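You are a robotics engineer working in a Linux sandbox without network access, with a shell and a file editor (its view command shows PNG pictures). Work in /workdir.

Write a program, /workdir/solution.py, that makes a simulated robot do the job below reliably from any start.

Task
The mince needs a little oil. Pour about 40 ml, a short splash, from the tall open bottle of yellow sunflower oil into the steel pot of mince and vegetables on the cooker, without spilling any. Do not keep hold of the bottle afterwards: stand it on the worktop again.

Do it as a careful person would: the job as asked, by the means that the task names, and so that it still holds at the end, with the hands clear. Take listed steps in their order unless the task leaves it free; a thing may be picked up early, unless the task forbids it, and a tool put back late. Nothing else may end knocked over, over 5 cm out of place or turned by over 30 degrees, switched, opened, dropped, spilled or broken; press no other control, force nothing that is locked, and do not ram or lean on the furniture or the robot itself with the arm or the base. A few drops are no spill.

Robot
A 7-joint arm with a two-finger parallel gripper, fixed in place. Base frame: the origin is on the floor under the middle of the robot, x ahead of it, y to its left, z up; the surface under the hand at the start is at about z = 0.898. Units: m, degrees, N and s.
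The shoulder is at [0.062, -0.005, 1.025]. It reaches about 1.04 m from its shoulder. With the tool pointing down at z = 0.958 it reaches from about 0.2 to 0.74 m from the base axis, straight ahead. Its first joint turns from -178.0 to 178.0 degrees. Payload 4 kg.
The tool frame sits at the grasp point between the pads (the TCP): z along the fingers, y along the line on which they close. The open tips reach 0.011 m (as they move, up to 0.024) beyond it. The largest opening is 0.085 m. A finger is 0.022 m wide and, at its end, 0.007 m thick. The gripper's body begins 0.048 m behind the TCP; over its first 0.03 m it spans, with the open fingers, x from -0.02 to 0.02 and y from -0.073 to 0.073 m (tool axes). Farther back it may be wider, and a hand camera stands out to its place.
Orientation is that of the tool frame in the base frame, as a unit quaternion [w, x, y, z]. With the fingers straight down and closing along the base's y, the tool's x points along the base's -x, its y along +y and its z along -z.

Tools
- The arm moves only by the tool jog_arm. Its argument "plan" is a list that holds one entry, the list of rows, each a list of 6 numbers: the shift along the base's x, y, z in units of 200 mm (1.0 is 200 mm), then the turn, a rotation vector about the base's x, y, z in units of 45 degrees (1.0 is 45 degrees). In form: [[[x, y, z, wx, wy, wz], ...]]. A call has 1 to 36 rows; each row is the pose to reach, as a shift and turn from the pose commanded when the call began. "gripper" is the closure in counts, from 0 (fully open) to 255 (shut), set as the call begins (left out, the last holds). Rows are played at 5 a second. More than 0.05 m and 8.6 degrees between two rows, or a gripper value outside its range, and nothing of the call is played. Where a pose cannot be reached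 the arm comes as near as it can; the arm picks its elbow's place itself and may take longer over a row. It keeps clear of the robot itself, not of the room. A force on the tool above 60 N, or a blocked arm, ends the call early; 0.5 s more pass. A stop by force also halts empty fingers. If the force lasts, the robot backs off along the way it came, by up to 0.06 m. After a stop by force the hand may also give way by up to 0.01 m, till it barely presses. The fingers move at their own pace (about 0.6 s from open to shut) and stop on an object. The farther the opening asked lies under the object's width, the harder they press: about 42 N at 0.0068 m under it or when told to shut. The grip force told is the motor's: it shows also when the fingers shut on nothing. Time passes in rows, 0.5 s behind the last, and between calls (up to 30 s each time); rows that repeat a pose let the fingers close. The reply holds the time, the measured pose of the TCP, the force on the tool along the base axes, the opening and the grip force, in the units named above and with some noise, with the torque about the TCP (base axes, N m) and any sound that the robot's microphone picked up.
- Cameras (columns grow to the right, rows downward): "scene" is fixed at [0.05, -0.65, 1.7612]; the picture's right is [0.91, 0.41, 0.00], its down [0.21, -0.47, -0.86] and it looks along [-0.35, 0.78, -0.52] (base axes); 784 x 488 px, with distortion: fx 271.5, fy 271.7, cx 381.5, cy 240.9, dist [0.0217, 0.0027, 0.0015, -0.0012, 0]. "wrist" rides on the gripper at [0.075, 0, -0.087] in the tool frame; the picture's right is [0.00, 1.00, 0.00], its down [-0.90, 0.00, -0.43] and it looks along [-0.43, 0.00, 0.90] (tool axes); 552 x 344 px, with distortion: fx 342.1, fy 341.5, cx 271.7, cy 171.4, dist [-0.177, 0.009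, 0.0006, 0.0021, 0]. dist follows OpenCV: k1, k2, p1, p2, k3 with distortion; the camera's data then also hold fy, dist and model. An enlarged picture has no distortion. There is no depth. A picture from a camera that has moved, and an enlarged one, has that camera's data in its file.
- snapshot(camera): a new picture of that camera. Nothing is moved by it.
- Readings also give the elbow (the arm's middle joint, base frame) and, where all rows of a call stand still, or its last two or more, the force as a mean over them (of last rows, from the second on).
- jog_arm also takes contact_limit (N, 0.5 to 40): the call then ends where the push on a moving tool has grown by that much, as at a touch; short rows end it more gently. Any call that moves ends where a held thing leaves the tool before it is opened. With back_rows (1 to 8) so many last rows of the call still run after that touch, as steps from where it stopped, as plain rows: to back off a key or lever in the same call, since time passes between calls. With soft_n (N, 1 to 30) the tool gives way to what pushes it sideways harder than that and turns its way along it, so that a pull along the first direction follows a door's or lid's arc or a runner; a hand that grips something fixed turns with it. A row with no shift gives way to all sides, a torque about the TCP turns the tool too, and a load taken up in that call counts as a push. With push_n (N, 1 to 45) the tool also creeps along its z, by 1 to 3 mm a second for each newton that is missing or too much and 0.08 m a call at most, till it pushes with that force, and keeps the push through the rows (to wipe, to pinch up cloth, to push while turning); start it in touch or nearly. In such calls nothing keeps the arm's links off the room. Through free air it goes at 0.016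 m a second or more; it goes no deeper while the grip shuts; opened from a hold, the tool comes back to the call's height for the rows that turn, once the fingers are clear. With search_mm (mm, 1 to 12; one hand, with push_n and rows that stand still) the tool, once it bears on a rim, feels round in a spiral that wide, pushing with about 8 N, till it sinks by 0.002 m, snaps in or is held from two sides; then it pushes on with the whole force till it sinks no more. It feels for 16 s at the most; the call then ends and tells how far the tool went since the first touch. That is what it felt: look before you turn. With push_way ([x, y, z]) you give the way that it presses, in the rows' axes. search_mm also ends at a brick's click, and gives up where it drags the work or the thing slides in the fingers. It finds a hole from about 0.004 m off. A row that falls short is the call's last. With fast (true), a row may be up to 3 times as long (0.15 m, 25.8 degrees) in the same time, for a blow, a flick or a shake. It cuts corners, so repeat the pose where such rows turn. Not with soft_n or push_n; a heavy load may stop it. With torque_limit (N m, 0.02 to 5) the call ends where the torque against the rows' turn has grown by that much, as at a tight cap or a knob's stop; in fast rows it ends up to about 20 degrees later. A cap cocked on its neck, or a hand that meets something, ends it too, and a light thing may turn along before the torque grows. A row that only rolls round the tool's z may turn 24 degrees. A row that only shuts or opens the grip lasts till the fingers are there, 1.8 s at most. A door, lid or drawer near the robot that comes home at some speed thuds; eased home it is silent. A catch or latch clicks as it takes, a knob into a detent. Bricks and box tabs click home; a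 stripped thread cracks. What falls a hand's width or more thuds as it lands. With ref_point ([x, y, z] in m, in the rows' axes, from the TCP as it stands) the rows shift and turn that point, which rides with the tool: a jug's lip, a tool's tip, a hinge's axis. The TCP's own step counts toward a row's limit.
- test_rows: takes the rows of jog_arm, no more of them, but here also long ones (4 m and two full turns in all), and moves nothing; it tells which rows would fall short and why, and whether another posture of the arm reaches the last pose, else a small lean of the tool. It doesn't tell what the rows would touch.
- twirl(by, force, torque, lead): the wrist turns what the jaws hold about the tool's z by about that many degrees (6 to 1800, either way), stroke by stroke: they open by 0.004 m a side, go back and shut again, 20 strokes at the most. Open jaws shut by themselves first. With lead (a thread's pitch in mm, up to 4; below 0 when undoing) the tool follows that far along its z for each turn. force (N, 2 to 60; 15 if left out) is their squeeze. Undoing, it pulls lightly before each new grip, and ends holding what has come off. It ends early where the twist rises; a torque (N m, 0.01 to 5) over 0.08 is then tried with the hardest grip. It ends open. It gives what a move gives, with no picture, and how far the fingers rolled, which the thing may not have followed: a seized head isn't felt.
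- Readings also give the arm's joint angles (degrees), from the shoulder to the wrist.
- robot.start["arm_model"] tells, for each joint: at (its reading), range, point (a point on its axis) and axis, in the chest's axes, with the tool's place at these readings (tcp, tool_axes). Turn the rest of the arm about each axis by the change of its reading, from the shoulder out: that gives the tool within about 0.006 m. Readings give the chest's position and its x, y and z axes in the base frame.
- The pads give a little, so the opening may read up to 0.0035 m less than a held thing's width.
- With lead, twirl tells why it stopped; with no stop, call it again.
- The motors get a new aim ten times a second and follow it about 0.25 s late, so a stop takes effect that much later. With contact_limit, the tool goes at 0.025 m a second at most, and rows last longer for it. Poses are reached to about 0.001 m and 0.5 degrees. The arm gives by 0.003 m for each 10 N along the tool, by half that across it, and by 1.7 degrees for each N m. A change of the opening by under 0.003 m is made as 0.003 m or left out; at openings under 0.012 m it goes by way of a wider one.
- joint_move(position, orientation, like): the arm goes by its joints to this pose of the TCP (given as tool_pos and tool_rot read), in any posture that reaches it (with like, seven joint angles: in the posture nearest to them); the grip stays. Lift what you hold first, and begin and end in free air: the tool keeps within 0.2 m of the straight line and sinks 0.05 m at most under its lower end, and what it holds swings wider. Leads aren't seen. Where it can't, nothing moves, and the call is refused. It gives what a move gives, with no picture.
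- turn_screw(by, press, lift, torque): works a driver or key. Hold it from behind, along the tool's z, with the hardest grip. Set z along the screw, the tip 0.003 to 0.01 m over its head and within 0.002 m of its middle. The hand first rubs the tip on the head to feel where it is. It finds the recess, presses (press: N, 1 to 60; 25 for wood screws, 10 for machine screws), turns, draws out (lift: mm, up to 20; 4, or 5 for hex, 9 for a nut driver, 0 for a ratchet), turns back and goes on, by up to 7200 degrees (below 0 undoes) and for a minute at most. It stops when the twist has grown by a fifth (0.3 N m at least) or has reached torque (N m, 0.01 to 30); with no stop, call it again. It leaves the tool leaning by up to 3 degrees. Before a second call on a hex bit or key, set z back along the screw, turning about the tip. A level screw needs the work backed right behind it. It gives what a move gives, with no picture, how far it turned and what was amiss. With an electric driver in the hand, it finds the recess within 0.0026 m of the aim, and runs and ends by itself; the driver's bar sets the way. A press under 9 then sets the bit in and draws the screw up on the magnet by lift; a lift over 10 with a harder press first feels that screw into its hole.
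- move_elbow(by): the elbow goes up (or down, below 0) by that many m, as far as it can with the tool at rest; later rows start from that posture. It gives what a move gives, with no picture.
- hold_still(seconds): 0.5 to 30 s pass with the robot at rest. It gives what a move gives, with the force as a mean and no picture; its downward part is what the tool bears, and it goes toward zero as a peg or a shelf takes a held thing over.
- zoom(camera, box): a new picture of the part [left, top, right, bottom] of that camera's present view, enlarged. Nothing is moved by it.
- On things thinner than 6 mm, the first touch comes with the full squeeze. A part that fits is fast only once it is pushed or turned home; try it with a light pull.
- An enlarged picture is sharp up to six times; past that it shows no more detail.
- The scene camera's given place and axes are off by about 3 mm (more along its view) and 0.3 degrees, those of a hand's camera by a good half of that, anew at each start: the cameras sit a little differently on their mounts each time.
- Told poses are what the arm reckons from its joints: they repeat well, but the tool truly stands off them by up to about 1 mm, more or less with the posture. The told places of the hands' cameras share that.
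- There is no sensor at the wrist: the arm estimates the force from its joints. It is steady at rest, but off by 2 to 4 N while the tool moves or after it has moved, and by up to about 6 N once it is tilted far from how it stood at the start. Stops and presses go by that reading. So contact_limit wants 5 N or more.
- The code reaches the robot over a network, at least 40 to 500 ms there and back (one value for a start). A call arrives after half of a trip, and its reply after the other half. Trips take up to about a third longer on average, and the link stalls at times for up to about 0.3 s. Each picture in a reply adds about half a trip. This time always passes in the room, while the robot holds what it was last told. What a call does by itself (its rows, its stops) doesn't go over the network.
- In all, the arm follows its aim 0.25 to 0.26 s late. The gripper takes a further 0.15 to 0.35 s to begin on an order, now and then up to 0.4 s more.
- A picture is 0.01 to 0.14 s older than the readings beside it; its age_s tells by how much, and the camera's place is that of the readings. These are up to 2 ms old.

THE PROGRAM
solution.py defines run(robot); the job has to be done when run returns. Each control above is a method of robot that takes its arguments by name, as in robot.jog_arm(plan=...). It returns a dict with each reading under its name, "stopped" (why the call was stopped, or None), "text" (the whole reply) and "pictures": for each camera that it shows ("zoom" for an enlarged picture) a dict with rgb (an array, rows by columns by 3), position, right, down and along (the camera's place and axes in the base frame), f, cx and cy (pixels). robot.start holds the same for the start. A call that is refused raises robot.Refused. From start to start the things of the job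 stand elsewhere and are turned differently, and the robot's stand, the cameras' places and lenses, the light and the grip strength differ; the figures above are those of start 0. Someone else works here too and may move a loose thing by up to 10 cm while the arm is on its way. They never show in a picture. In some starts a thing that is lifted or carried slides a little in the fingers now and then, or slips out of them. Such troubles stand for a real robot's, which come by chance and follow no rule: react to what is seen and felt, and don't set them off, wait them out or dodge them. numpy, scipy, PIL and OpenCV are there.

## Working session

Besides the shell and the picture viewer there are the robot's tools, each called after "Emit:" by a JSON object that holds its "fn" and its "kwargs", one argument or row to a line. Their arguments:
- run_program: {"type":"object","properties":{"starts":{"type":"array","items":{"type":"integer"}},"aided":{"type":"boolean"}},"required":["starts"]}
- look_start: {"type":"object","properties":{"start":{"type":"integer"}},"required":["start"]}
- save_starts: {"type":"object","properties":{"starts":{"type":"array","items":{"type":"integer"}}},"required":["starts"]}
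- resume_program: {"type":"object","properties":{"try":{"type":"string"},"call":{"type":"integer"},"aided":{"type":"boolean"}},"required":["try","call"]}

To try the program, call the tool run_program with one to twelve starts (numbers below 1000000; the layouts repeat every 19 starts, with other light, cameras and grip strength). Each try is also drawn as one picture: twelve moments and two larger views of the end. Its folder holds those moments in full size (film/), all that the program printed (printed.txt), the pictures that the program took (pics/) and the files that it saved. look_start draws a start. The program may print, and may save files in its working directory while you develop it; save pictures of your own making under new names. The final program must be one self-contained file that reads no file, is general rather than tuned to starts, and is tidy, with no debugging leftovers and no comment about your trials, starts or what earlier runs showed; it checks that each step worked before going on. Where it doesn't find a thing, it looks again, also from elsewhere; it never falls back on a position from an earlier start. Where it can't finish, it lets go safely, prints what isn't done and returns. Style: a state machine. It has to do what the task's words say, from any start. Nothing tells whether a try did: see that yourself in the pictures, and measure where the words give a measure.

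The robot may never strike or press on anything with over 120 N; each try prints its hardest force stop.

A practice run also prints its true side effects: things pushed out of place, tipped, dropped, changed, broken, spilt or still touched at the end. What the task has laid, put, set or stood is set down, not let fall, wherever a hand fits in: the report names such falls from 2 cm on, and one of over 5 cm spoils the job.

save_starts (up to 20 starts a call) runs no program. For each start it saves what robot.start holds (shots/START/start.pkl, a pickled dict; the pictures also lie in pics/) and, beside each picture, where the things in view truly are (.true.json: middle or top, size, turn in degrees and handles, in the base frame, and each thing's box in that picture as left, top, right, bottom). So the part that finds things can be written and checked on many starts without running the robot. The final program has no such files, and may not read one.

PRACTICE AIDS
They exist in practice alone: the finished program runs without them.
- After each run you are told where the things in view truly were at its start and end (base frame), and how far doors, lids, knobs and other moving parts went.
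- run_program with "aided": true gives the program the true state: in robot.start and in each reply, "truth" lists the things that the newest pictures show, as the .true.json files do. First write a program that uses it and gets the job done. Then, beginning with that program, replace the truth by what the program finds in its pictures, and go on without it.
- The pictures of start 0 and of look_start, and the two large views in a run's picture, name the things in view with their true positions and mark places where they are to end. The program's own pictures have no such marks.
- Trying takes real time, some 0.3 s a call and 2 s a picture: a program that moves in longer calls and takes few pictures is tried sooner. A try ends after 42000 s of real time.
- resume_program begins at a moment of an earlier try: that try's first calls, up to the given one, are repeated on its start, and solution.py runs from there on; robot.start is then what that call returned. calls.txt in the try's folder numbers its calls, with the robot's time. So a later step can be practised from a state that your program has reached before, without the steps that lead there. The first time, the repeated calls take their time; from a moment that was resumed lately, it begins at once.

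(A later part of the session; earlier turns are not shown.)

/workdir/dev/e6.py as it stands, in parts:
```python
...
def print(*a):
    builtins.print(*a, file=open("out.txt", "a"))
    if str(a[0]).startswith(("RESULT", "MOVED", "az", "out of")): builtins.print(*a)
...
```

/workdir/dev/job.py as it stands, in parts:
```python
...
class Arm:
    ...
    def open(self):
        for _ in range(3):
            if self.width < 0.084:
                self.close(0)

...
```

```bash
cd /workdir; cat solution.py | sed -n 1,420p
```

```text
"""Pours about 40 ml of sunflower oil into the pot of mince and stands the bottle on the worktop again.

The bottle is found by fitting a model of its label to the hand camera's pictures, the pot by its rim. The oil's level,
read inside the label while the bottle stands, sets the tilt of the splash and afterwards tells how much has gone out.
"""
import math
from collections import Counter, namedtuple

import cv2
import numpy as np
from scipy.ndimage import map_coordinates, uniform_filter1d
from scipy.optimize import brentq, least_squares
from scipy.spatial.transform import Rotation as Rot

UP = np.array([0.0, 0.0, 1.0])
SHOULDER = np.array([0.06, 0.0, 0.0])
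WORKTOP_Z = 0.92
WORK_AREA, WORK_REACH = (0.55, 0.0), 0.42
COOKER_AREA, COOKER_REACH = (0.5, 0.45), 0.45

RIM_Z = 1.038
POT_RADIUS = 0.125

# The bottle: a rounded square. Heights count from its foot, angles from the front of its label.
HALF_WIDTH = 0.0405
SQUARENESS = 3.2
LABEL_LOW, LABEL_TOP = 0.058, 0.1363
PANEL_LOW, PANEL_TOP = 0.0636, 0.1317
PANEL_FROM, PANEL_TO = 60.5, 167.0
PRINTED = ((-45, 45, 0.111, 0.133), (-17, 17, 0.094, 0.112), (18, 46, 0.077, 0.098), (-180, 180, 0.130, 0.133))

# How far a fit may stray from its guess: shift (m) and turn (degrees).
STANDING = np.array([0.02, 0.02, 0.001, 0.15, 0.15, 15])
HELD = np.array([0.005, 0.003, 0.005, 5, 3, 1])

# The two ways to hold it: the bottle's width, the gripper's closure, and how many degrees sooner the oil then runs.
Grip = namedtuple("Grip", "width closure early")
BY_FLATS, BY_CORNERS = Grip(0.0789, 45, 0.14), Grip(0.0846, 35, 0.61)
GRIP_HEIGHT = 0.10
# How high the fingers may end up on a bottle that slides: at the first lift, and once fresh grips have not helped.
HIGHEST_GRIP = (0.128, 0.152)

GRIP_Z, CARRY_Z, POUR_Z, CLEAR_Z = WORKTOP_Z + GRIP_HEIGHT, 1.195, 1.122, 1.37

# Stops on the way to the bottle: distance before its axis, height and downward pitch of the hand.
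STATIONS = ((0.11, 1.26, 25), (0.12, 1.07, 0), (0.065, GRIP_Z, 0))
# Places to search from: bearing and distance from the shoulder, and the azimuth of the fingers.
VIEWPOINTS = ((-45, 0.3, 25), (-20, 0.3, 50), (-60, 0.35, 5), (5, 0.4, 60))
SIDE_POSTURE = [-60, 20, 0, 70, 100, -100, -90]

WANTED_ML, ENOUGH_ML = 40.0, 35.0
USUAL_LEVEL = 0.11
ML_PER_M = 5200.0
# The level sinks at OUTFLOW * head ** 1.5 metres a second, where head is its excess over what the tilt keeps in.
OUTFLOW = 1.01
SPLASH_SHAPE = np.array([0.1, 0.35, 0.65, 0.9] + [1.0] * 9 + [0.85, 0.5, 0.15, 0.0])
ROW_TIME = 0.2


def turn(axis, degrees):
    return Rot.from_rotvec(np.asarray(axis) * math.radians(degrees)).as_matrix()


def heading(degrees):
    return np.array([math.cos(math.radians(degrees)), math.sin(math.radians(degrees)), 0.0])


def bearing(vector):
    return math.degrees(math.atan2(vector[1], vector[0]))


def wrap(degrees, period=360):
    return (degrees + period / 2) % period - period / 2


def hand_axes(azimuth, pitch=0.0, camera_up=True):
    """Tool axes with the fingers along this azimuth, pitched down by so much, and closing level."""
    z = heading(azimuth) * math.cos(math.radians(pitch)) - UP * math.sin(math.radians(pitch))
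    y = heading(azimuth - 90 if camera_up else azimuth + 90)
    return np.column_stack([np.cross(y, z), y, z])


def grid(centre, reach, step, height=WORKTOP_Z):
    offsets = np.arange(-reach, reach + step / 2, step)
    x, y = np.meshgrid(centre[0] + offsets, centre[1] + offsets)
    return np.column_stack([x.ravel(), y.ravel(), np.full(x.size, height)])


class Picture:
    """A camera picture with its colour maps and its projection, in the base frame or in a given one."""

    def __init__(self, data, origin=np.zeros(3), axes=np.eye(3)):
        self.data = data
        self.position = (np.asarray(data["position"], float) - origin) @ axes
        self.axes = np.array([data["right"], data["down"], data["along"]], float) @ axes
        rgb = np.asarray(data["rgb"], np.float32)
        self.height, self.width = rgb.shape[:2]
        high, low = rgb.max(2), rgb.min(2)
        grey = (high - low < 0.25 * high) & (high > 60) & (high < 245)
        if grey.sum() > 200:
            cast = rgb[grey].mean(0)
            rgb = rgb * (cast.mean() / cast)
        self.rgb = cv2.GaussianBlur(rgb, (0, 0), 0.7)
        red, green, blue = cv2.split(self.rgb)
        self.bright = (red + green + blue) / 3
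        self.chroma = np.minimum(red, green) - blue
        self.saturation = self.chroma / (np.maximum(red, green) + 10)

    def project(self, points):
        """Pixels of base-frame points; points behind or far beside the camera land outside the picture."""
        local = (np.asarray(points, float) - self.position) @ self.axes.T
        depth = np.maximum(local[..., 2], 1e-3)
        x, y = local[..., 0] / depth, local[..., 1] / depth
        k1, k2, p1, p2, k3 = self.data.get("dist", np.zeros(5))
        r2 = x * x + y * y
        near = np.minimum(r2, 1.8)
        gain = 1 + near * (k1 + near * (k2 + near * k3))
        u = x * gain + 2 * p1 * x * y + p2 * (r2 + 2 * x * x)
        v = y * gain + p1 * (r2 + 2 * y * y) + 2 * p2 * x * y
        f = self.data["f"]
        return np.stack([self.data["cx"] + f * u, self.data["cy"] + self.data.get("fy", f) * v], -1)

    def inside(self, pixels, margin=1):
        return ((pixels >= margin) & (pixels <= np.array([self.width, self.height]) - 1 - margin)).all(-1)

    @staticmethod
    def sample(layer, pixels):
        return map_coordinates(layer, [pixels[..., 1], pixels[..., 0]], order=1, mode="nearest")


def wall(angle, height):
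    """Points on the bottle's wall in its own frame: origin at the foot, x through the label's front."""
    angle, height = np.broadcast_arrays(np.radians(angle), height)
    c, s = np.cos(angle), np.sin(angle)
    radius = HALF_WIDTH / (np.abs(c) ** SQUARENESS + np.abs(s) ** SQUARENESS) ** (1 / SQUARENESS)
    return np.stack([radius * c, radius * s, height], -1)


def wall_normal(points):
    normal = np.sign(points) * np.abs(points / HALF_WIDTH) ** (SQUARENESS - 1) * [1, 1, 0]
    return normal / np.linalg.norm(normal, axis=-1, keepdims=True)


def on_panel(angle):
    angle = np.abs(wrap(angle))
    return (angle > PANEL_FROM) & (angle < PANEL_TO)


def facing(points, eye):
    ray = eye - points
    return (wall_normal(points) * ray).sum(-1) / np.linalg.norm(ray * [1, 1, 0], axis=-1)


def seen_inside(points, eye, margin=0.002):
    """Whether the line of sight to points on the far wall clears the label's near top edge."""
    share = (LABEL_TOP + margin - points[..., 2]) / np.maximum(eye[2] - points[..., 2], 1e-6)
    crossing = points + share[..., None] * (eye - points)
    within = (np.abs(crossing[..., :2] / HALF_WIDTH) ** SQUARENESS).sum(-1) < 1
    return (facing(points, eye) < -0.3) & (within | (points[..., 2] >= LABEL_TOP))


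def label_edges(eye, oil_level):
    """Visible edges of the label's yellow: points, a point further along each edge, one on its yellow side."""
    ring = np.arange(-180.0, 180.0, 4.0)
    panel = ring[on_panel(ring - 4) & on_panel(ring + 4)]
    side = np.arange(PANEL_LOW + 0.004, PANEL_TOP - 0.003, 0.003)
    parts = [(ring, LABEL_TOP, 0, -1), (ring, LABEL_LOW, 0, 1), (panel, PANEL_TOP, 0, 1), (panel, PANEL_LOW, 0, -1)]
    parts += [(a, side, s, 0) for a, s in ((PANEL_FROM, -1), (PANEL_TO, 1), (-PANEL_FROM, 1), (-PANEL_TO, -1))]
    rows = np.vstack([np.column_stack(np.broadcast_arrays(*part)) for part in parts])
    points = wall(rows[:, 0], rows[:, 1])
    rows = rows[(facing(points, eye) > 0.3) | (seen_inside(points, eye) & (points[:, 2] > oil_level + 0.002))]
    fine = np.arange(-180.0, 180.0, 0.5)
    front = facing(wall(fine, 0.0), eye) > 0
    for i in np.flatnonzero(front != np.roll(front, 1)):
        if not on_panel(fine[i]):
            rows = np.vstack([rows, np.column_stack(np.broadcast_arrays(fine[i], side, 20 if front[i] else -20, 0))])
    angle, height, across, up = rows.T
    return (wall(angle, height), wall(angle + np.abs(up), height + 0.001 * (up == 0)),
            wall(angle + across, height + 0.001 * up))


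class Pose:
    """Where the bottle is: the middle of its foot, its axes, and its scale along the frame's y where it is gripped."""

    def __init__(self, foot, axes, squeeze=1.0):
        self.foot, self.axes, self.squeeze = np.asarray(foot, float), axes, squeeze
        self.shape = axes * [[1], [squeeze], [1]]

    def place(self, points):
        return points @ self.shape.T + self.foot

    def local(self, point):
        return np.linalg.solve(self.shape, point - self.foot)

    def changed(self, shift, rotation=np.zeros(3)):
        """Shifted, and turned by a rotation vector (degrees) about the middle of the label."""
        axes = Rot.from_rotvec(np.radians(rotation)).as_matrix() @ self.axes
        foot = self.foot + shift + (self.axes - axes)[:, 2] * (LABEL_LOW + LABEL_TOP) / 2
        return Pose(foot, axes, self.squeeze)

    def edges(self, eye, oil_level):
        """The label's edges as seen from this place, without those under the pads of a gripped bottle."""
        points, along, yellow = label_edges(self.local(eye), oil_level)
        x, y, z = self.place(points).T
        free = (self.squeeze == 1) | (np.abs(x) > 0.014) | (np.abs(y) < 0.028) | (z > 0.024)
        return points[free], along[free], yellow[free]

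    @property
    def yaw(self):
        return bearing(self.axes[:, 0])


def match_edges(picture, pose, reach, oil_level):
    """Looks across each model edge for the rise in yellow: model points, edge pixels, normals, strengths."""
    points, along, yellow = pose.edges(picture.position, oil_level)
    pixels = picture.project(pose.place(points))
    tangent = picture.project(pose.place(along)) - pixels
    normal = tangent[:, ::-1] * [1, -1] / (np.linalg.norm(tangent, axis=1, keepdims=True) + 1e-9)
    normal *= np.sign(((picture.project(pose.place(yellow)) - pixels) * normal).sum(1))[:, None]
    keep = picture.inside(pixels, 3)
    points, pixels, normal = points[keep], pixels[keep], normal[keep]
    offsets = np.arange(-reach - 1.5, reach + 1.6, 0.5)
    probes = pixels[:, None] + offsets[:, None] * normal[:, None]
    profile = sum(picture.sample(picture.chroma, probes + shift * normal[:, None, ::-1] * [1, -1])
                  for shift in (-1, 0, 1)) / 3
    rise = profile[:, 4:] - profile[:, :-4]
    offsets = offsets[2:-2]
    best = 1 + np.argmax((rise * np.exp(-0.5 * (offsets / reach) ** 2))[:, 1:-1], 1)
    before, peak, after = (rise[np.arange(len(best)), best + k] for k in (-1, 0, 1))
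    shift = offsets[best] + 0.25 * np.clip((after - before) / np.maximum(2 * peak - before - after, 1e-3), -2, 2)
    return points, pixels + shift[:, None] * normal, normal, peak


def fit_label(picture, guess, spread, reaches, oil_level=0.11):
    """Refines the bottle's pose on the label's edges. Returns it with the share of edges that agree."""

    def moved(step):
        step = step * spread
        return guess.changed(step[:3], step[3:])

    step = np.zeros(6)
    for reach in reaches:
        points, found, normal, strength = match_edges(picture, moved(step), reach, oil_level)
        if len(points) < 20:
            return guess, 0.0
        weight = np.sqrt(np.clip(strength / 20, 0, 1))

        def misses(step):
            return ((picture.project(moved(step).place(points)) - found) * normal).sum(1)

        def residuals(step):
            miss = misses(step)
            return np.r_[weight * miss / (1 + (miss / (0.3 * reach)) ** 2) ** 0.35, step]

        step = least_squares(residuals, step, max_nfev=15).x
    return moved(step), float(np.mean((np.abs(misses(step)) < 1.2) & (strength > 6)))


def ring_scores(picture, feet):
    """How clearly the label's top and bottom rims show for a bottle standing at each of these places."""
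    toward = np.degrees(np.arctan2(*(picture.position - feet)[:, 1::-1].T))
    near = np.arange(-60.0, 61.0, 15.0)

    def rim(angles, height, up):
        angles = np.radians(toward[:, None] + angles)
        ring = feet[:, None] + np.stack(np.broadcast_arrays(0.043 * np.cos(angles), 0.043 * np.sin(angles), height), -1)
        pixels = picture.project(ring)
        across = picture.project(ring + UP * up) - pixels
        on = np.max([picture.sample(picture.chroma, pixels + k * across) for k in (0, 1, 2)], 0)
        off = np.min([picture.sample(picture.chroma, pixels - k * across) for k in (1, 3)], 0)
        return (np.clip((on - off) / 30, 0, 1) * picture.inside(pixels)).mean(1)

    return (rim(near, LABEL_TOP, -0.002) + rim(near + 180, LABEL_TOP, -0.002) + rim(near, LABEL_LOW, 0.002)) / 3


def edge_scores(picture, pose, shifts):
    """How well the label's edges match the picture for each shift of this pose."""
    points, _, yellow = pose.edges(picture.position, 0.115)
    across = yellow - points
    across *= 0.002 / np.linalg.norm(across, axis=1, keepdims=True)
    inner, outer = (picture.project(pose.place(points + side * across)[::2] + shifts[:, None]) for side in (1, -1))
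    rise = np.clip((picture.sample(picture.chroma, inner) - picture.sample(picture.chroma, outer)) / 25, -0.5, 1)
    visible = picture.inside(inner) & picture.inside(outer)
    return (rise * visible).sum(1) / (visible.sum(1) + 10)


def find_bottle(picture, centre, reach):
    """The pose of the bottle standing on the worktop within reach of centre, or None."""
    feet = grid(centre, reach, 0.005)
    feet = feet[picture.inside(picture.project(feet + UP * LABEL_TOP))]
    if len(feet) == 0:
        return None
    scores = ring_scores(picture, feet)
    shifts = grid((0, 0), 0.012, 0.003, 0.0)
    best_score, best = 0.0, None
    for _ in range(8):
        spot = feet[scores.argmax()]
        if scores.max() < 0.2 or best_score > 0.6:
            break
        scores[np.abs(feet - spot).max(1) < 0.018] = 0
        for yaw in np.arange(0, 360, 7.5):
            match = edge_scores(picture, Pose(spot, turn(UP, yaw)), shifts)
            if match.max() > best_score:
                best_score, best = match.max(), Pose(spot + shifts[match.argmax()], turn(UP, yaw))
    if best is None:
        return None
    scale = picture.data["f"] / np.linalg.norm(best.foot + UP * LABEL_TOP - picture.position)
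    reaches = [max(2, round(scale * metres)) for metres in (0.005, 0.003, 0.002, 0)]
    pose, share = fit_label(picture, best, STANDING, reaches)
    return pose if share > 0.5 else None


def track_held(picture, expected, oil_level):
    """The bottle's pose in the tool frame, where it may have slid from the expected one, or None."""
    down, ahead = np.meshgrid(np.arange(-0.01, 0.055, 0.002), np.arange(-0.012, 0.0121, 0.003))
    shifts = np.column_stack([-down.ravel(), np.zeros(down.size), ahead.ravel()])
    starts = []
    for yaw in (-10, -5, 0, 5, 10):
        for pitch in (-4, 0, 4):
            pose = expected.changed(0, (yaw, pitch, 0))
            match = edge_scores(picture, pose, shifts)
            starts.append((match.max(), pose.changed(shifts[match.argmax()])))
    starts.sort(key=lambda start: -start[0])
    fits = [fit_label(picture, pose, HELD, (8, 5, 3, 2, 2), oil_level) for _, pose in starts[:3]]
    pose, share = max(fits, key=lambda fit: fit[1])
    return pose if share > 0.5 else None


def read_level(picture, pose, up):
    """Height of the oil on the bottle's axis, read off the far wall inside the label, or None."""
    eye = pose.local(picture.position)
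    normal = pose.shape.T @ up
    levels = np.arange(LABEL_TOP + 0.006, 0.045, -0.0002)
    angles = wrap(bearing(-eye) + np.arange(-72.0, 72.1, 1.0))
    points = wall(angles, levels[:, None])
    points[..., 2] -= points[..., :2] @ normal[:2] / normal[2]
    pixels = picture.project(pose.place(points))
    height = points[..., 2]
    seen = seen_inside(points, eye, 0.001) & picture.inside(pixels) & (height < LABEL_TOP - 0.001)
    for first, last, low, top in PRINTED:
        seen &= ~((angles > first) & (angles < last) & (height > low) & (height < top))
    red, green = (picture.sample(picture.rgb[..., i], pixels) + 5 for i in range(2))
    warmth = np.log(red) + 2 * np.log(red / green)

    def drop(span):
        usable = seen & np.roll(seen, span, 0) & np.roll(seen, -span, 0)
        fall = np.clip(np.roll(warmth, span, 0) - np.roll(warmth, -span, 0), -0.1, 0.3)
        return (fall * usable).sum(1) / (usable.sum(1) + 8)

    sharp = drop(4)
    score = np.minimum(sharp, drop(9) + 0.03)
    best = score.argmax()
    if score[best] < 0.1:
        return None
    around = slice(max(best - 7, 0), best + 8)
    weight = np.maximum(sharp[around] - 0.6 * sharp[around].max(), 0)
    return float(levels[around] @ weight / weight.sum())


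def bottle_mask(picture, pose):
    """The pixels that the held bottle covers."""
    outline = picture.project(pose.place(wall(np.arange(0.0, 360.0, 10.0), np.arange(0.08, 0.2, 0.01)[:, None])))
    hull = cv2.convexHull(np.clip(outline, -2000, 2000).reshape(-1, 2).astype(np.int32))
    return cv2.fillConvexPoly(np.zeros((picture.height, picture.width), np.uint8), hull, 1) > 0


def find_pot(picture, centre, reach, hidden=None):
    """The middle of the pot's rim, found as a circle of its size that is brown inside and not outside, or None."""
    red, _, blue = cv2.split(picture.rgb)
    brown = np.clip(((red - blue) / (3 * picture.bright + 20) - 0.03) / 0.07, 0, 1)
    known = np.ones_like(brown) if hidden is None else 1 - hidden.astype(np.float32)
    ring = np.array([heading(angle) for angle in range(0, 360, 10)]) * POT_RADIUS

    def scores(centres, band):
        pixels = picture.project(centres[:, None, None] + ring * np.reshape([0.5, 1 - band, 1 + band], (3, 1, 1)))
        seen = picture.inside(pixels) & (picture.sample(known, pixels) > 0.5)
        core, inner, outer = np.moveaxis(picture.sample(brown, pixels), 1, 0)
        edge = seen[:, 1] & seen[:, 2]
        filled = (core * seen[:, 0]).sum(1) / (seen[:, 0].sum(1) + 1)
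        return filled * ((inner - outer) * edge).sum(1) / np.maximum(edge.sum(1), 0.6 * len(ring))

    centres = grid(centre, reach, 0.012, RIM_Z)
    centres = grid(centres[scores(centres, 0.2).argmax()], 0.03, 0.003, RIM_Z)
    match = scores(centres, 0.2) + scores(centres, 0.1)
    if match.max() / 2 < 0.65:
        return None
    weight = np.maximum(match - 0.95 * match.max(), 0)
    return weight @ centres / weight.sum()


def finger_midline(picture):
    """Where the picture, in the tool frame, puts the middle between the open fingers' light top faces."""
    step = 0.0001
    across = np.arange(0.034, 0.060, step)
    middles = []
    for side in (-1, 1):
        y, z = np.meshgrid(side * across, np.arange(-0.018, -0.003, 0.001))
        profile = picture.sample(picture.bright, picture.project(np.stack([np.full_like(y, 0.011), y, z], -1))).mean(0)
        rise = np.gradient(uniform_filter1d(profile, 7))
        strip = np.minimum(rise[:-54], -rise[54:])
        middles.append(side * (across[strip.argmax()] + 27 * step))
    return float(np.mean(middles)) if abs(middles[1] - middles[0] - 0.094) < 0.006 else 0.0


def kept_level(tilt):
    """The upright level of the oil that just stays in the bottle at this tilt."""
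    return 0.10616 - 0.0100 * (tilt - 87) + 0.00019 * (tilt - 87) ** 2


def level_after(level, low, peak):
    """The level that is left after a splash that goes from the tilt low to the tilt peak and back."""
    rows = np.r_[0.0, SPLASH_SHAPE]
    for share in np.interp(np.arange(0, len(rows), 0.25), np.arange(len(rows)), rows):
        head = max(level - kept_level(low + share * (peak - low)), 0.0)
        level -= OUTFLOW * head ** 1.5 * ROW_TIME / 4
    return level


def onset_tilt(level):
    return brentq(lambda tilt: kept_level(tilt) - level, 70, 105)
```

```bash
cd /workdir; cat solution.py | sed -n 420,889p
```

```text
    return brentq(lambda tilt: kept_level(tilt) - level, 70, 105)


def peak_tilt(level, low, wanted_level):
    return brentq(lambda peak: level_after(level, low, peak) - wanted_level, low - 10, 110)


class Trouble(Exception):
    """A step that did not work and that trying on will not mend."""


class Arm:
    """The robot's controls, keeping its latest readings."""

    def __init__(self, robot):
        self.robot = robot
        self.keep(robot.start)

    def keep(self, reply):
        w, x, y, z = reply["tool_rot"]
        self.position = np.array(reply["tool_pos"], float)
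        self.axes = Rot.from_quat([x, y, z, w]).as_matrix()
        self.azimuth = bearing(self.axes[:, 2])
        self.width, self.grip_force = reply["width"], reply["grasp_force"]
        self.stopped = reply.get("stopped")

    def play(self, shifts, turns, **options):
        rows = np.hstack([np.asarray(shifts) / 0.2, np.asarray(turns) / 45])
        self.keep(self.robot.jog_arm(plan=[rows.tolist()], **options))

    def turn_to(self, axes):
        return np.degrees(Rot.from_matrix(axes @ self.axes.T).as_rotvec())

    def at(self, position, axes):
        return np.linalg.norm(position - self.position) < 0.006 and np.linalg.norm(self.turn_to(axes)) < 2.5

    def above(self, height):
        return np.r_[self.position[:2], height]

    def move(self, position, axes=None, speed=0.12, spin=25, **options):
        """Goes in a straight line, starting and ending softly. Tells whether it arrived."""
        axes = self.axes if axes is None else axes
        shift, rotation = position - self.position, self.turn_to(axes)
        seconds = math.pi / 2 * max(np.linalg.norm(shift) / speed, np.linalg.norm(rotation) / spin)
        count = int(np.clip(math.ceil(seconds / ROW_TIME), 2, 36))
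        shares = (1 - np.cos(np.linspace(0, math.pi, count + 1)[1:, None])) / 2
        self.play(shares * shift, shares * rotation, **options)
        return not self.stopped and self.at(position, axes)

    def swing(self, position, axes, posture):
        """Goes by the joints into the posture nearest to the given one. Tells whether it found a way."""
        x, y, z, w = Rot.from_matrix(axes).as_quat().tolist()
        try:
            self.keep(self.robot.joint_move(position=position.tolist(), orientation=[w, x, y, z], like=posture))
        except self.robot.Refused:
            return False
        return self.at(position, axes)

    def reaches(self, poses):
        rows = [[*((position - self.position) / 0.2), *(self.turn_to(axes) / 45)] for position, axes in poses]
        return "would fall short" not in self.robot.test_rows(plan=[rows])

    def close(self, closure):
        self.play(np.zeros((5, 3)), np.zeros((5, 3)), gripper=closure)

    def open(self):
        for _ in range(3):
            if self.width < 0.084:
                self.close(0)

    def rest(self, seconds=0.5):
        self.keep(self.robot.hold_still(seconds=seconds))

    def look(self, camera, box=None):
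        if box is None:
            return self.robot.snapshot(camera=camera)["pictures"][camera]
        return self.robot.zoom(camera=camera, box=[int(edge) for edge in box])["pictures"]["zoom"]

    def in_tool_frame(self, data):
        return Picture(data, self.position, self.axes)


class Job:
    """The state machine: each state does one step, checks it and returns the next state, or None at the end."""

    def __init__(self, robot):
        self.arm = Arm(robot)
        self.pot = find_pot(Picture(robot.start["pictures"]["scene"]), COOKER_AREA, COOKER_REACH)
        self.bottle = None          # its pose on the worktop, in the base frame
        self.held = None            # its pose between the fingers, in the tool frame
        self.home = None            # the hand's pose and the held pose when it was taken
        self.grip = None
        self.midline = 0.0
        self.blocked = []
        self.first_level = self.level = None
        self.splashes = 0
        self.finished_pouring = False
        self.standing = True
        self.problems = []
        self.visits = Counter()

    @property
    def poured(self):
        return 0.0 if self.level is None else (self.first_level - self.level) * ML_PER_M

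    def run(self):
        state = self.survey
        while state is not None:
            try:
                self.visits[state] += 1
                if self.visits[state] > 8:
                    raise Trouble(f"the step '{state.__name__}' kept failing")
                state = state()
            except (Trouble, self.arm.robot.Refused) as trouble:
                self.problems.append(str(trouble))
                state = self.give_up()
        self.report()

    def give_up(self):
        """Ends the pouring and chooses the safest way to get the hand clear."""
        self.finished_pouring = True
        self.visits.clear()
        if len(self.problems) > 3 or self.bottle is None:
            return None
        return self.put_back if self.held else self.withdraw

    def report(self):
        if abs(self.poured - WANTED_ML) > 0.25 * WANTED_ML:
            self.problems.append(f"about {self.poured:.0f} ml of oil were poured instead of {WANTED_ML:.0f}")
        if not self.standing:
            self.problems.append("the bottle was not seen standing on the worktop")
        if self.problems:
            print("Not done: " + "; ".join(dict.fromkeys(self.problems)) + ".")
        else:
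            print(f"Poured about {self.poured:.0f} ml; the bottle stands on the worktop.")

    # States

    def survey(self):
        """Looks down on the worktop, then changes to the posture in which the hand comes from the side."""
        for side in np.arange(bearing(self.arm.position - SHOULDER) - 25, 10, -25):
            self.arm.move(SHOULDER + heading(side) * 0.34 + UP * self.arm.position[2])
        for azimuth in (0, 20, -15):
            self.arm.move(SHOULDER + heading(azimuth + 15) * 0.2 + UP * CLEAR_Z, hand_axes(azimuth, 67, False))
            if self.arm.position[2] < CLEAR_Z - 0.05:
                continue
            self.look_round()
            for side in (-19, -19, -30, -10):
                position = SHOULDER + heading(side) * 0.465 + UP * CLEAR_Z
                if self.arm.swing(position, hand_axes(side + 54, 20), SIDE_POSTURE):
                    return self.approach if self.bottle and self.pot is not None else self.search
        self.bottle = None
        raise Trouble("the arm could not turn its hand toward the bottle")

    def search(self):
        """Looks again for the bottle, and for the pot if need be, from several places."""
        self.back_off()
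        self.arm.move(self.arm.above(CLEAR_Z))
        self.bottle = None
        for side, radius, azimuth in VIEWPOINTS:
            self.arm.move(SHOULDER + heading(side) * radius + UP * CLEAR_Z, hand_axes(azimuth, 25))
            self.look_round()
            if self.bottle and self.pot is not None:
                break
        self.bottle = self.bottle or self.search_bottle("scene")
        self.standing = self.bottle is not None
        if self.bottle is None or self.pot is None:
            raise Trouble("the pot was not found" if self.bottle else "no standing bottle was found")
        return None if self.finished_pouring else self.approach

    def approach(self):
        """Comes down in front of the bottle, looking at every stop whether it is still where it was."""
        azimuth = self.grip_azimuth()
        for station in STATIONS:
            self.arm.move(*self.before_bottle(azimuth, *station))
            if self.arm.stopped:
                self.blocked.append(azimuth)
                return self.search
            before, self.bottle = self.bottle, self.sight_bottle()
            if self.bottle is None:
                return self.search
            turned = wrap(self.bottle.yaw - azimuth, 45)
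            if np.linalg.norm(self.bottle.foot - before.foot) > 0.015 or abs(turned) > 6:
                self.back_off()
                return self.approach
            azimuth += turned
        self.midline = finger_midline(self.arm.in_tool_frame(self.arm.look("wrist")))
        return self.enclose

    def enclose(self):
        """Lines the open fingers up and slides them round the label."""
        azimuth = self.arm.azimuth + wrap(self.bottle.yaw - self.arm.azimuth, 45)
        for back, speed in ((0.06, 0.04), (0.0, 0.03)):
            if not self.arm.move(*self.before_bottle(azimuth, back, GRIP_Z, 0), speed):
                self.blocked.append(azimuth)
                return self.withdraw
        return self.measure

    def measure(self):
        """Reads the oil's level in the standing bottle and decides whether more has to go in."""
        level = self.oil_level()
        if level is not None:
            self.first_level = self.first_level or level
            self.level = level
        elif self.level is None:
            return self.withdraw
        self.finished_pouring |= self.poured >= ENOUGH_ML or self.splashes >= 3
        return self.withdraw if self.finished_pouring else self.grasp

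    def grasp(self):
        """Closes the fingers on the label, gently enough for the thin plastic."""
        between = self.track(self.between_fingers())
        if between is None or abs(wrap(self.bottle.yaw - self.arm.azimuth, 45)) > 10:
            return self.withdraw
        ahead = between.place(UP * GRIP_HEIGHT)[2]
        if ahead > 0.006:
            self.arm.move(self.arm.position + self.arm.axes[:, 2] * ahead, speed=0.03)
        self.grip = BY_FLATS if abs(wrap(self.bottle.yaw - self.arm.azimuth, 90)) < 22.5 else BY_CORNERS
        self.arm.close(self.grip.closure)
        if self.gripping():
            self.held = self.track(Pose(between.foot, between.axes, self.arm.width / self.grip.width))
        if self.held is None:
            return self.withdraw
        self.home = (self.arm.position, self.arm.axes, self.held)
        return self.lift

    def lift(self):
        self.standing = False
        for height, speed in ((GRIP_Z + 0.02, 0.04), (CARRY_Z, 0.12)):
            self.carry_to(self.arm.above(height), self.home[1], speed)
            mend = self.check_hold()
            if mend:
                return mend
        return self.carry

    def carry(self):
        """Stops where the hand camera sees the pot past the bottle, then goes on to the pot's side."""
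        azimuth = bearing(self.pot - SHOULDER) + 15
        position = self.pot - heading(azimuth + 33) * 0.5 + heading(azimuth) * 0.087
        for aside in (0, 12, -12):
            self.carry_to(np.r_[position[:2], CARRY_Z + 0.02], hand_axes(azimuth + aside))
            mend = self.check_hold()
            if mend:
                return mend
            pot = self.search_pot(self.pot, 0.15)
            if pot is not None:
                self.pot = pot
                break
        self.carry_to(*self.pour_pose(0))
        return self.check_hold() or self.pour

    def pour(self):
        """Tilts the mouth over the pot to just short of flowing, gives one timed splash and rights the bottle."""
        self.carry_to(*self.pour_pose(onset_tilt(self.level) - 4), spin=20)
        self.arm.rest()
        pot = find_pot(Picture(self.arm.look("scene")), self.pot, 0.15)
        if not self.gripping():
            return self.put_back
        if pot is not None and np.linalg.norm(pot - self.pot) > 0.04:
            self.carry_to(*self.pour_pose(0), spin=20)
            self.pot = pot
            return self.carry
        wanted_level = self.first_level - WANTED_ML / ML_PER_M
        low = self.tilt() + self.grip.early
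        dip = peak_tilt(self.level, low, wanted_level) - low
        axis = -heading(bearing(self.pot - SHOULDER))
        self.arm.play(np.zeros((len(SPLASH_SHAPE), 3)), np.outer(SPLASH_SHAPE * dip, axis))
        self.splashes += 1
        self.level = wanted_level
        return self.put_back

    def put_back(self):
        """Rights the bottle and carries it to where it stood."""
        if self.tilt() > 20:
            self.carry_to(*self.pour_pose(0), spin=20)
        position, axes, _ = self.home
        if self.gripping() and np.linalg.norm((position - self.arm.position)[:2]) > 0.03:
            self.carry_to(np.r_[position[:2], CARRY_Z], axes)
        return self.set_down

    def set_down(self):
        """Lowers the bottle, upright, until the worktop bears it."""
        for gap in (0.05, 0.012):
            if not self.gripping():
                return self.withdraw
            seen = self.follow()
            position, axes = self.home_pose()
            if self.arm.position[2] > position[2] + gap and (seen or gap > 0.04):
                self.carry_to(position + UP * gap, axes, speed=2 * gap)
        touch = math.inf
        for limit in (7, 9, 9, 11, 11):
            if not self.gripping():
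                return self.withdraw
            position, axes = self.home_pose()
            self.arm.move(position - UP * 0.004, axes, speed=0.02, contact_limit=limit)
            self.follow()
            height = self.arm.position[2]
            if height < self.home_pose()[0][2] + 0.002 or (self.arm.stopped and abs(height - touch) < 0.0015):
                return self.release
            touch = height if self.arm.stopped else math.inf
        raise Trouble("the bottle did not come down on the worktop")

    def release(self):
        """Opens the fingers and brings them, still round the bottle, to the height at which they took it."""
        self.arm.open()
        self.held = None
        if not self.arm.move(self.arm.above(GRIP_Z), hand_axes(self.arm.azimuth), 0.03):
            return self.withdraw
        return self.measure

    def withdraw(self):
        """Draws the open fingers back and looks whether the bottle stands."""
        self.arm.open()
        self.held = None
        if self.arm.position[2] < STATIONS[0][1] - 0.03:
            self.arm.move(self.arm.position - heading(self.arm.azimuth) * 0.12, speed=0.05)
        self.bottle = self.sight_bottle()
        self.standing = self.bottle is not None
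        if self.bottle is None:
            return self.search
        self.back_off()
        return None if self.finished_pouring else self.approach

    # Looking

    def look_round(self):
        self.bottle = self.bottle or self.search_bottle("wrist")
        if self.pot is None:
            self.pot = self.search_pot(COOKER_AREA, COOKER_REACH)

    def search_bottle(self, camera):
        """Searches the camera's whole view, then its parts enlarged."""
        picture = Picture(self.arm.look(camera))
        size = np.array([picture.width, picture.height])
        found = find_bottle(picture, WORK_AREA, WORK_REACH)
        corners = [size * (x, y) for y in (0, 0.25, 0.5) for x in (0.25, 0, 0.5)]
        if found:
            corners.insert(0, np.clip(picture.project(found.foot + UP * GRIP_HEIGHT) - size / 4, 0, size / 2))
        for corner in corners:
            found = find_bottle(Picture(self.arm.look(camera, [*corner, *(corner + size / 2)])), WORK_AREA, WORK_REACH)
            if found:
                return found
        return None

    def sight_bottle(self):
        """Looks for the bottle near where it last stood, a second time enlarged."""
        picture = Picture(self.arm.look("wrist"))
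        found = find_bottle(picture, self.bottle.foot, 0.15)
        if found:
            return found
        size = np.array([picture.width, picture.height])
        corner = np.clip(picture.project(self.bottle.foot + UP * GRIP_HEIGHT) - size / 3, 0, size / 3)
        return find_bottle(Picture(self.arm.look("wrist", [*corner, *(corner + size / 1.5)])), self.bottle.foot, 0.15)

    def search_pot(self, centre, reach):
        data = self.arm.look("wrist")
        hidden = None if self.held is None else bottle_mask(self.arm.in_tool_frame(data), self.held)
        found = find_pot(Picture(data), centre, reach, hidden)
        return find_pot(Picture(self.arm.look("scene")), centre, reach) if found is None else found

    def between_fingers(self):
        return Pose((self.bottle.foot - self.arm.position) @ self.arm.axes, self.arm.axes.T @ self.bottle.axes)

    def track(self, expected):
        return track_held(self.arm.in_tool_frame(self.arm.look("wrist")), expected, self.level or USUAL_LEVEL)

    def follow(self):
        """Looks how the bottle sits in the fingers now. Tells whether it was seen."""
        pose = self.track(self.held) or self.track(self.held)
        self.held = pose or self.held
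        return pose is not None

    def oil_level(self):
        """The level on which two pictures of the standing bottle agree, if need be looking deeper into it."""
        position, axes = self.arm.position, self.arm.axes
        readings = []
        level = None
        for pitch in (0, 0, 8, 8, 16, 16):
            if pitch:
                self.arm.move(position, hand_axes(self.arm.azimuth, pitch), spin=10)
            self.arm.rest()
            picture = self.arm.in_tool_frame(self.arm.look("wrist"))
            pose = track_held(picture, self.between_fingers(), self.level or USUAL_LEVEL)
            if pose is None:
                break
            foot, front = self.arm.position + self.arm.axes @ pose.foot, self.arm.axes @ pose.axes[:, 0]
            self.bottle = Pose([*foot[:2], WORKTOP_Z], turn(UP, bearing(front)))
            reading = read_level(picture, pose, self.arm.axes[2])
            if reading is None:
                continue
            level = next(((reading + other) / 2 for other in readings if abs(reading - other) < 0.0005), None)
            if level is not None:
                break
            readings.append(reading)
        if pitch:
            self.arm.move(position, axes, spin=10)
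        return level

    def gripping(self):
        return self.arm.grip_force > 4 and self.arm.width > 0.0865 - 0.000335 * self.grip.closure

    def check_hold(self):
        """None while the bottle sits well between the fingers, else the state that mends it."""
        if not self.gripping():
            return self.withdraw
        highest = np.interp(self.visits[self.lift], (1, 3), HIGHEST_GRIP)
        if not self.follow() or self.held.local(np.zeros(3))[2] > highest or abs(self.held.axes[2, 2]) > 0.17:
            return self.put_back
        return None

    # Poses and moves

    def grip_azimuth(self):
        """A direction from the free side that the arm reaches: square on the bottle if it can be, else on a corner."""
        side = bearing(self.bottle.foot - SHOULDER)
        ways = []
        for eighth in range(8):
            azimuth = side + (self.bottle.yaw + 45 * eighth - side) % 360
            if azimuth < side + 100:
                ways.append((sum(abs(azimuth - other) < 20 for other in self.blocked), eighth % 2, azimuth))
        stops = (*STATIONS, (0.0, GRIP_Z, 0))
        for spares in ((-2, 2), (0,)):
            for *_, azimuth in sorted(ways):
                if all(self.arm.reaches([self.before_bottle(azimuth + spare, *stop) for stop in stops])
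                       for spare in spares):
                    return azimuth
        raise Trouble("the bottle is out of reach")

    def before_bottle(self, azimuth, back, height, pitch):
        position = self.bottle.foot - heading(azimuth) * back - heading(azimuth - 90) * self.midline
        return np.r_[position[:2], height], hand_axes(azimuth, pitch)

    def pour_pose(self, tilt):
        """The hand to the pot's right, rolled by tilt, so that the lying bottle's mouth is near the pot's middle."""
        azimuth = bearing(self.pot - SHOULDER)
        position = self.pot + heading(azimuth - 90) * 0.205 + heading(azimuth) * 0.01
        return np.r_[position[:2], POUR_Z if tilt else CARRY_Z], turn(heading(azimuth), -tilt) @ hand_axes(azimuth)

    def home_pose(self):
        """The hand's pose that stands the bottle, as it now sits in the fingers, where it was taken."""
        position, axes, held = self.home
        pitch = math.degrees(math.asin(self.held.axes[2, 2]) - math.asin(held.axes[2, 2]))
        levelled = axes @ turn((0, 1, 0), pitch)
        return position + axes @ held.foot - levelled @ self.held.foot, levelled

    def tilt(self):
        """How far the hand is rolled from holding the bottle upright."""
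        return math.degrees(math.atan2(abs(self.arm.axes[2, 1]), self.arm.axes[2, 0]))

    def carry_to(self, position, axes, speed=0.12, spin=25):
        for _ in range(2):
            if self.arm.move(position, axes, speed, spin) or not self.gripping():
                return
        raise Trouble("the arm was stopped on its way with the bottle")

    def back_off(self):
        """From in front of the bottle, goes straight back and then up above its top."""
        back, height, pitch = STATIONS[0]
        forward = heading(self.arm.azimuth)
        if self.arm.position[2] > height - 0.03:
            return
        if self.bottle is not None:
            back -= (self.bottle.foot - self.arm.position) @ forward
            if back > 0.005:
                self.arm.move(self.arm.position - forward * min(back, 0.12), speed=0.06)
        self.arm.move(self.arm.above(height), hand_axes(self.arm.azimuth, pitch))


def run(robot):
    Job(robot).run()
```

View /workdir/runs/013_start144/film.png

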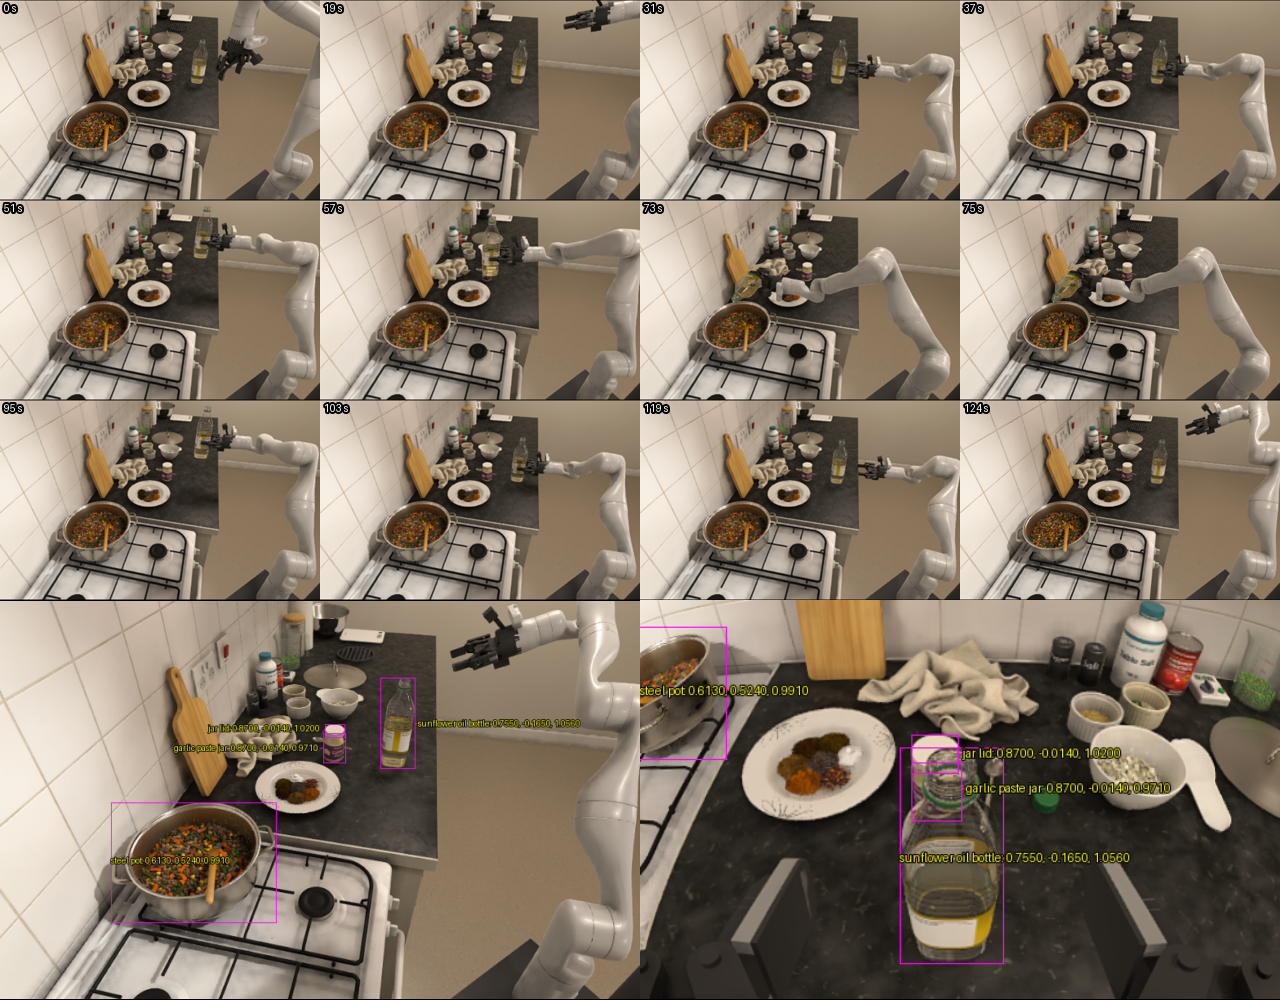

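```bash
cd /workdir; for s in 133 134 135 136 139 141 142 144 146 147 148 150; do echo "== $s"; cat runs/013_start$s/printed.txt; ls runs/013_start$s | tr '\n' ' '; echo; done
```

```text
== 133
Poured about 35 ml; the bottle stands on the worktop.
calls.txt film film.png pics printed.txt solution.py 
== 134
Poured about 35 ml; the bottle stands on the worktop.
calls.txt film film.png pics printed.txt solution.py 
== 135
Poured about 37 ml; the bottle stands on the worktop.
calls.txt film film.png pics printed.txt solution.py 
== 136
Poured about 37 ml; the bottle stands on the worktop.
calls.txt film film.png pics printed.txt solution.py 
== 139
Poured about 38 ml; the bottle stands on the worktop.
calls.txt film film.png pics printed.txt solution.py 
== 141
Poured about 37 ml; the bottle stands on the worktop.
calls.txt film film.png pics printed.txt solution.py 
== 142
Poured about 38 ml; the bottle stands on the worktop.
calls.txt film film.png pics printed.txt solution.py 
== 144
Poured about 40 ml; the bottle stands on the worktop.
calls.txt film film.png pics printed.txt solution.py 
== 146
Poured about 41 ml; the bottle stands on the worktop.
calls.txt film film.png pics printed.txt solution.py 
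== 147
Poured about 41 ml; the bottle stands on the worktop.
calls.txt film film.png pics printed.txt solution.py 
== 148
Poured about 45 ml; the bottle stands on the worktop.
calls.txt film film.png pics printed.txt solution.py 
== 150
Poured about 39 ml; the bottle stands on the worktop.
calls.txt film film.png pics printed.txt solution.py 
```

```bash
cd /workdir; python3 - <<'E'
from PIL import Image, ImageDraw
S=[133,134,135,136,139,141,142,144,146,147,148,150]
W,H=480,300
m=Image.new("RGB",(4*W,3*H))
for i,s in enumerate(S):
    im=Image.open(f"runs/013_start{s}/film.png").convert("RGB")
    w,h=im.size
    c=im.crop((0,int(h*0.6),w//2,h)).resize((W,H))
    ImageDraw.Draw(c).text((4,4),str(s),fill=(255,0,0))
    m.paste(c,((i%4)*W,(i//4)*H))
m.save("dev/ends_013.png")
E
cut -c1-220 runs/013_start150/calls.txt | sed -n 1,60p; ls runs/013_start150/pics | grep png | tr '\n' ' '
```

```text
1 3.1 s jog_arm
2 3.2 s snapshot
3 4.3 s zoom
4 17.7 s joint_move
5 17.9 s test_rows
6 18.1 s test_rows
7 18.2 s test_rows
8 20.7 s jog_arm
9 20.9 s snapshot
10 24.5 s jog_arm
11 24.7 s snapshot
12 26.6 s jog_arm
13 26.8 s snapshot
14 27.2 s snapshot
15 28.4 s jog_arm
16 32.3 s jog_arm
17 33.4 s hold_still
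18 33.6 s snapshot
19 35.1 s hold_still
20 35.3 s snapshot
21 35.7 s snapshot
22 38.0 s jog_arm
23 38.2 s snapshot
24 40.0 s jog_arm
25 42.1 s jog_arm
26 46.6 s jog_arm
27 46.8 s snapshot
28 50.6 s jog_arm
29 50.9 s test_rows
30 51.1 s test_rows
31 51.2 s test_rows
32 51.4 s test_rows
33 52.5 s jog_arm
34 52.7 s snapshot
35 56.2 s jog_arm
36 56.5 s snapshot
37 58.5 s jog_arm
38 58.7 s snapshot
39 59.1 s snapshot
40 60.3 s jog_arm
41 64.2 s jog_arm
42 65.3 s hold_still
43 65.5 s snapshot
44 67.0 s hold_still
45 67.2 s snapshot
46 67.6 s snapshot
47 69.9 s jog_arm
48 70.1 s snapshot
49 72.4 s jog_arm
50 72.5 s snapshot
51 75.7 s jog_arm
52 75.9 s snapshot
53 78.8 s jog_arm
54 79.0 s snapshot
55 79.4 s snapshot
56 84.2 s jog_arm
57 84.4 s snapshot
58 91.9 s jog_arm
59 93.0 s hold_still
60 93.2 s snapshot
000_scene.png 000_wrist.png 002_wrist.png 003_zoom.png 010_wrist.png 013_wrist.png 015_wrist.png 016_wrist.png 021_wrist.png 023_wrist.png 024_wrist.png 027_wrist.png 032_wrist.png 040_wrist.png 042_wrist.png 045_wrist.png 046_wrist.png 051_wrist.png 053_wrist.png 054_wrist.png 057_wrist.png 059_wrist.png 062_wrist.png 064_wrist.png 065_wrist.png 068_wrist.png 072_scene.png 078_wrist.png 080_wrist.png 084_wrist.png 089_wrist.png 091_wrist.png 094_wrist.png 
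```

View /workdir/dev/ends_013.png

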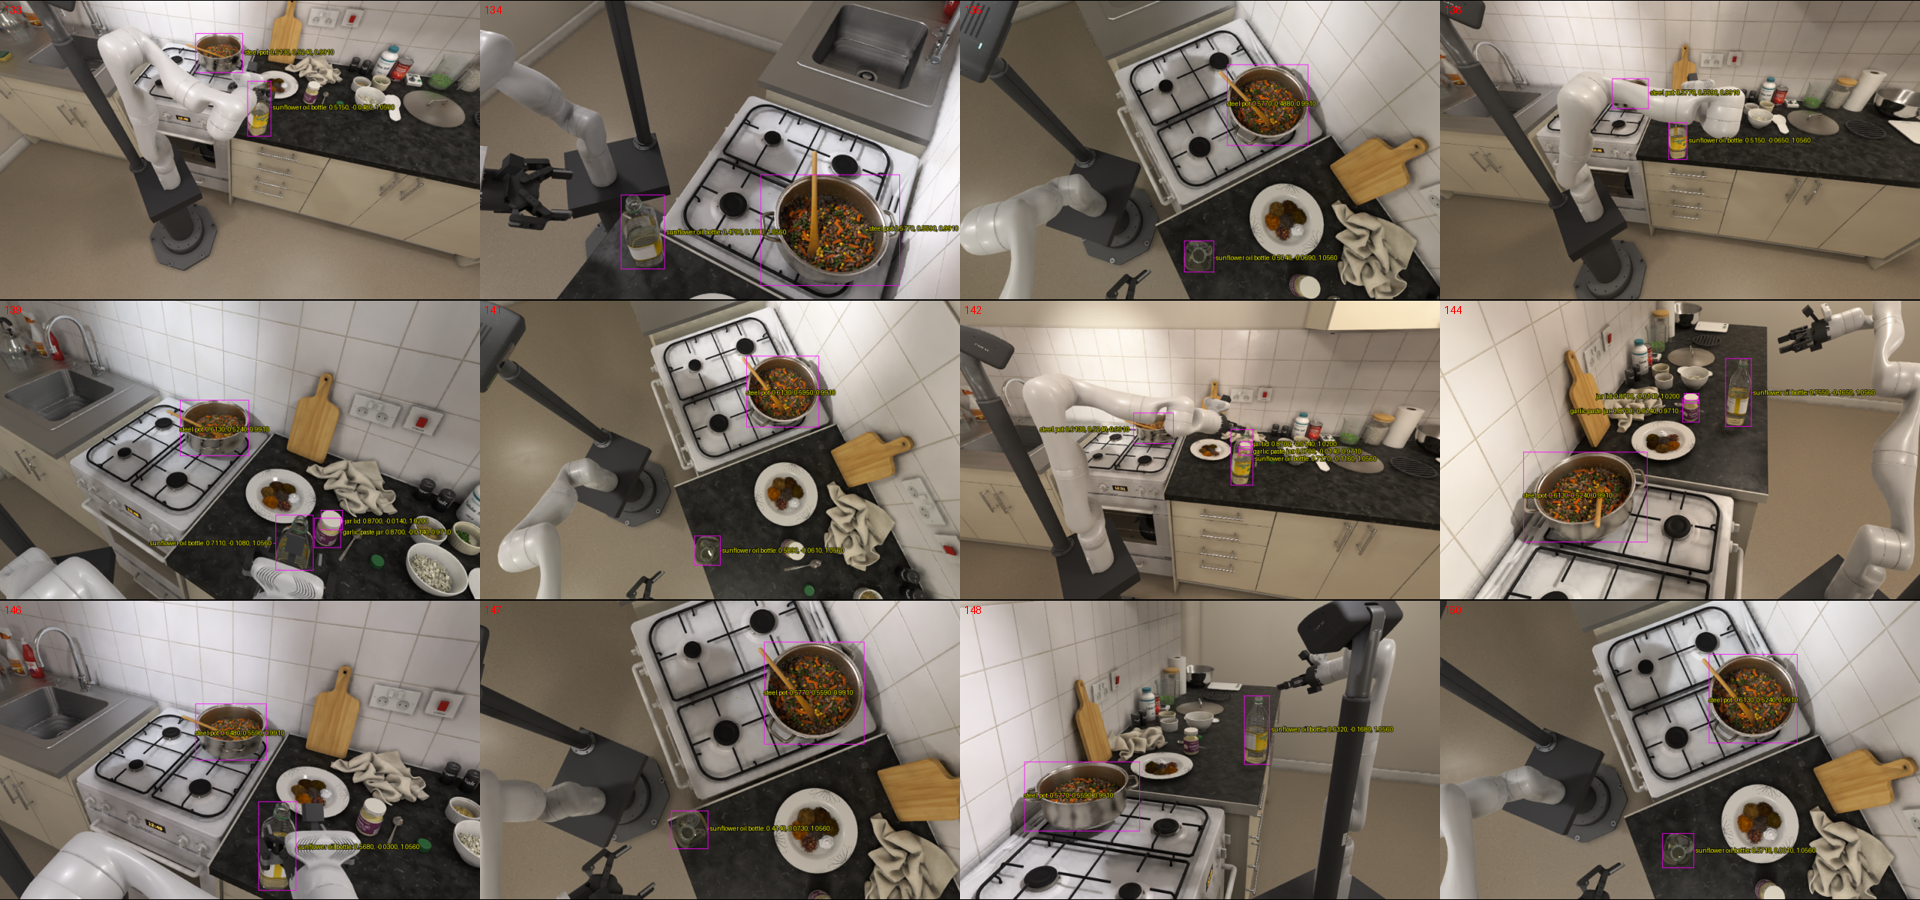

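```bash
cd /workdir; python3 - <<'E'
from PIL import Image, ImageDraw
N=["024","027","054","057"]
m=Image.new("RGB",(552*2,344*2))
for i,n in enumerate(N):
    im=Image.open(f"runs/013_start150/pics/{n}_wrist.png").convert("RGB")
    ImageDraw.Draw(im).text((4,4),n,fill=(255,0,0))
    m.paste(im,((i%2)*552,(i//2)*344))
m.save("dev/grip_150.png")
E
cat runs/013_start150/pics/027_wrist.json; python3 -c "
import ast;ast.parse(open('/workdir/solution.py').read());print('parses')"; cmp solution.py runs/013_start150/solution.py && echo identical to tested
```

```text
{"position": [0.5155, -0.0791, 1.0951], "right": [0.8196, -0.573, 0.0011], "down": [-0.2417, -0.3475, -0.906], "along": [0.5196, 0.7422, -0.4233], "f": 342.1, "cx": 271.7, "cy": 171.4, "fy": 341.5, "dist": [-0.177, 0.009, 0.0006, 0.0021, 0], "model": "radial", "age_s": 0.04}parses
identical to tested
```

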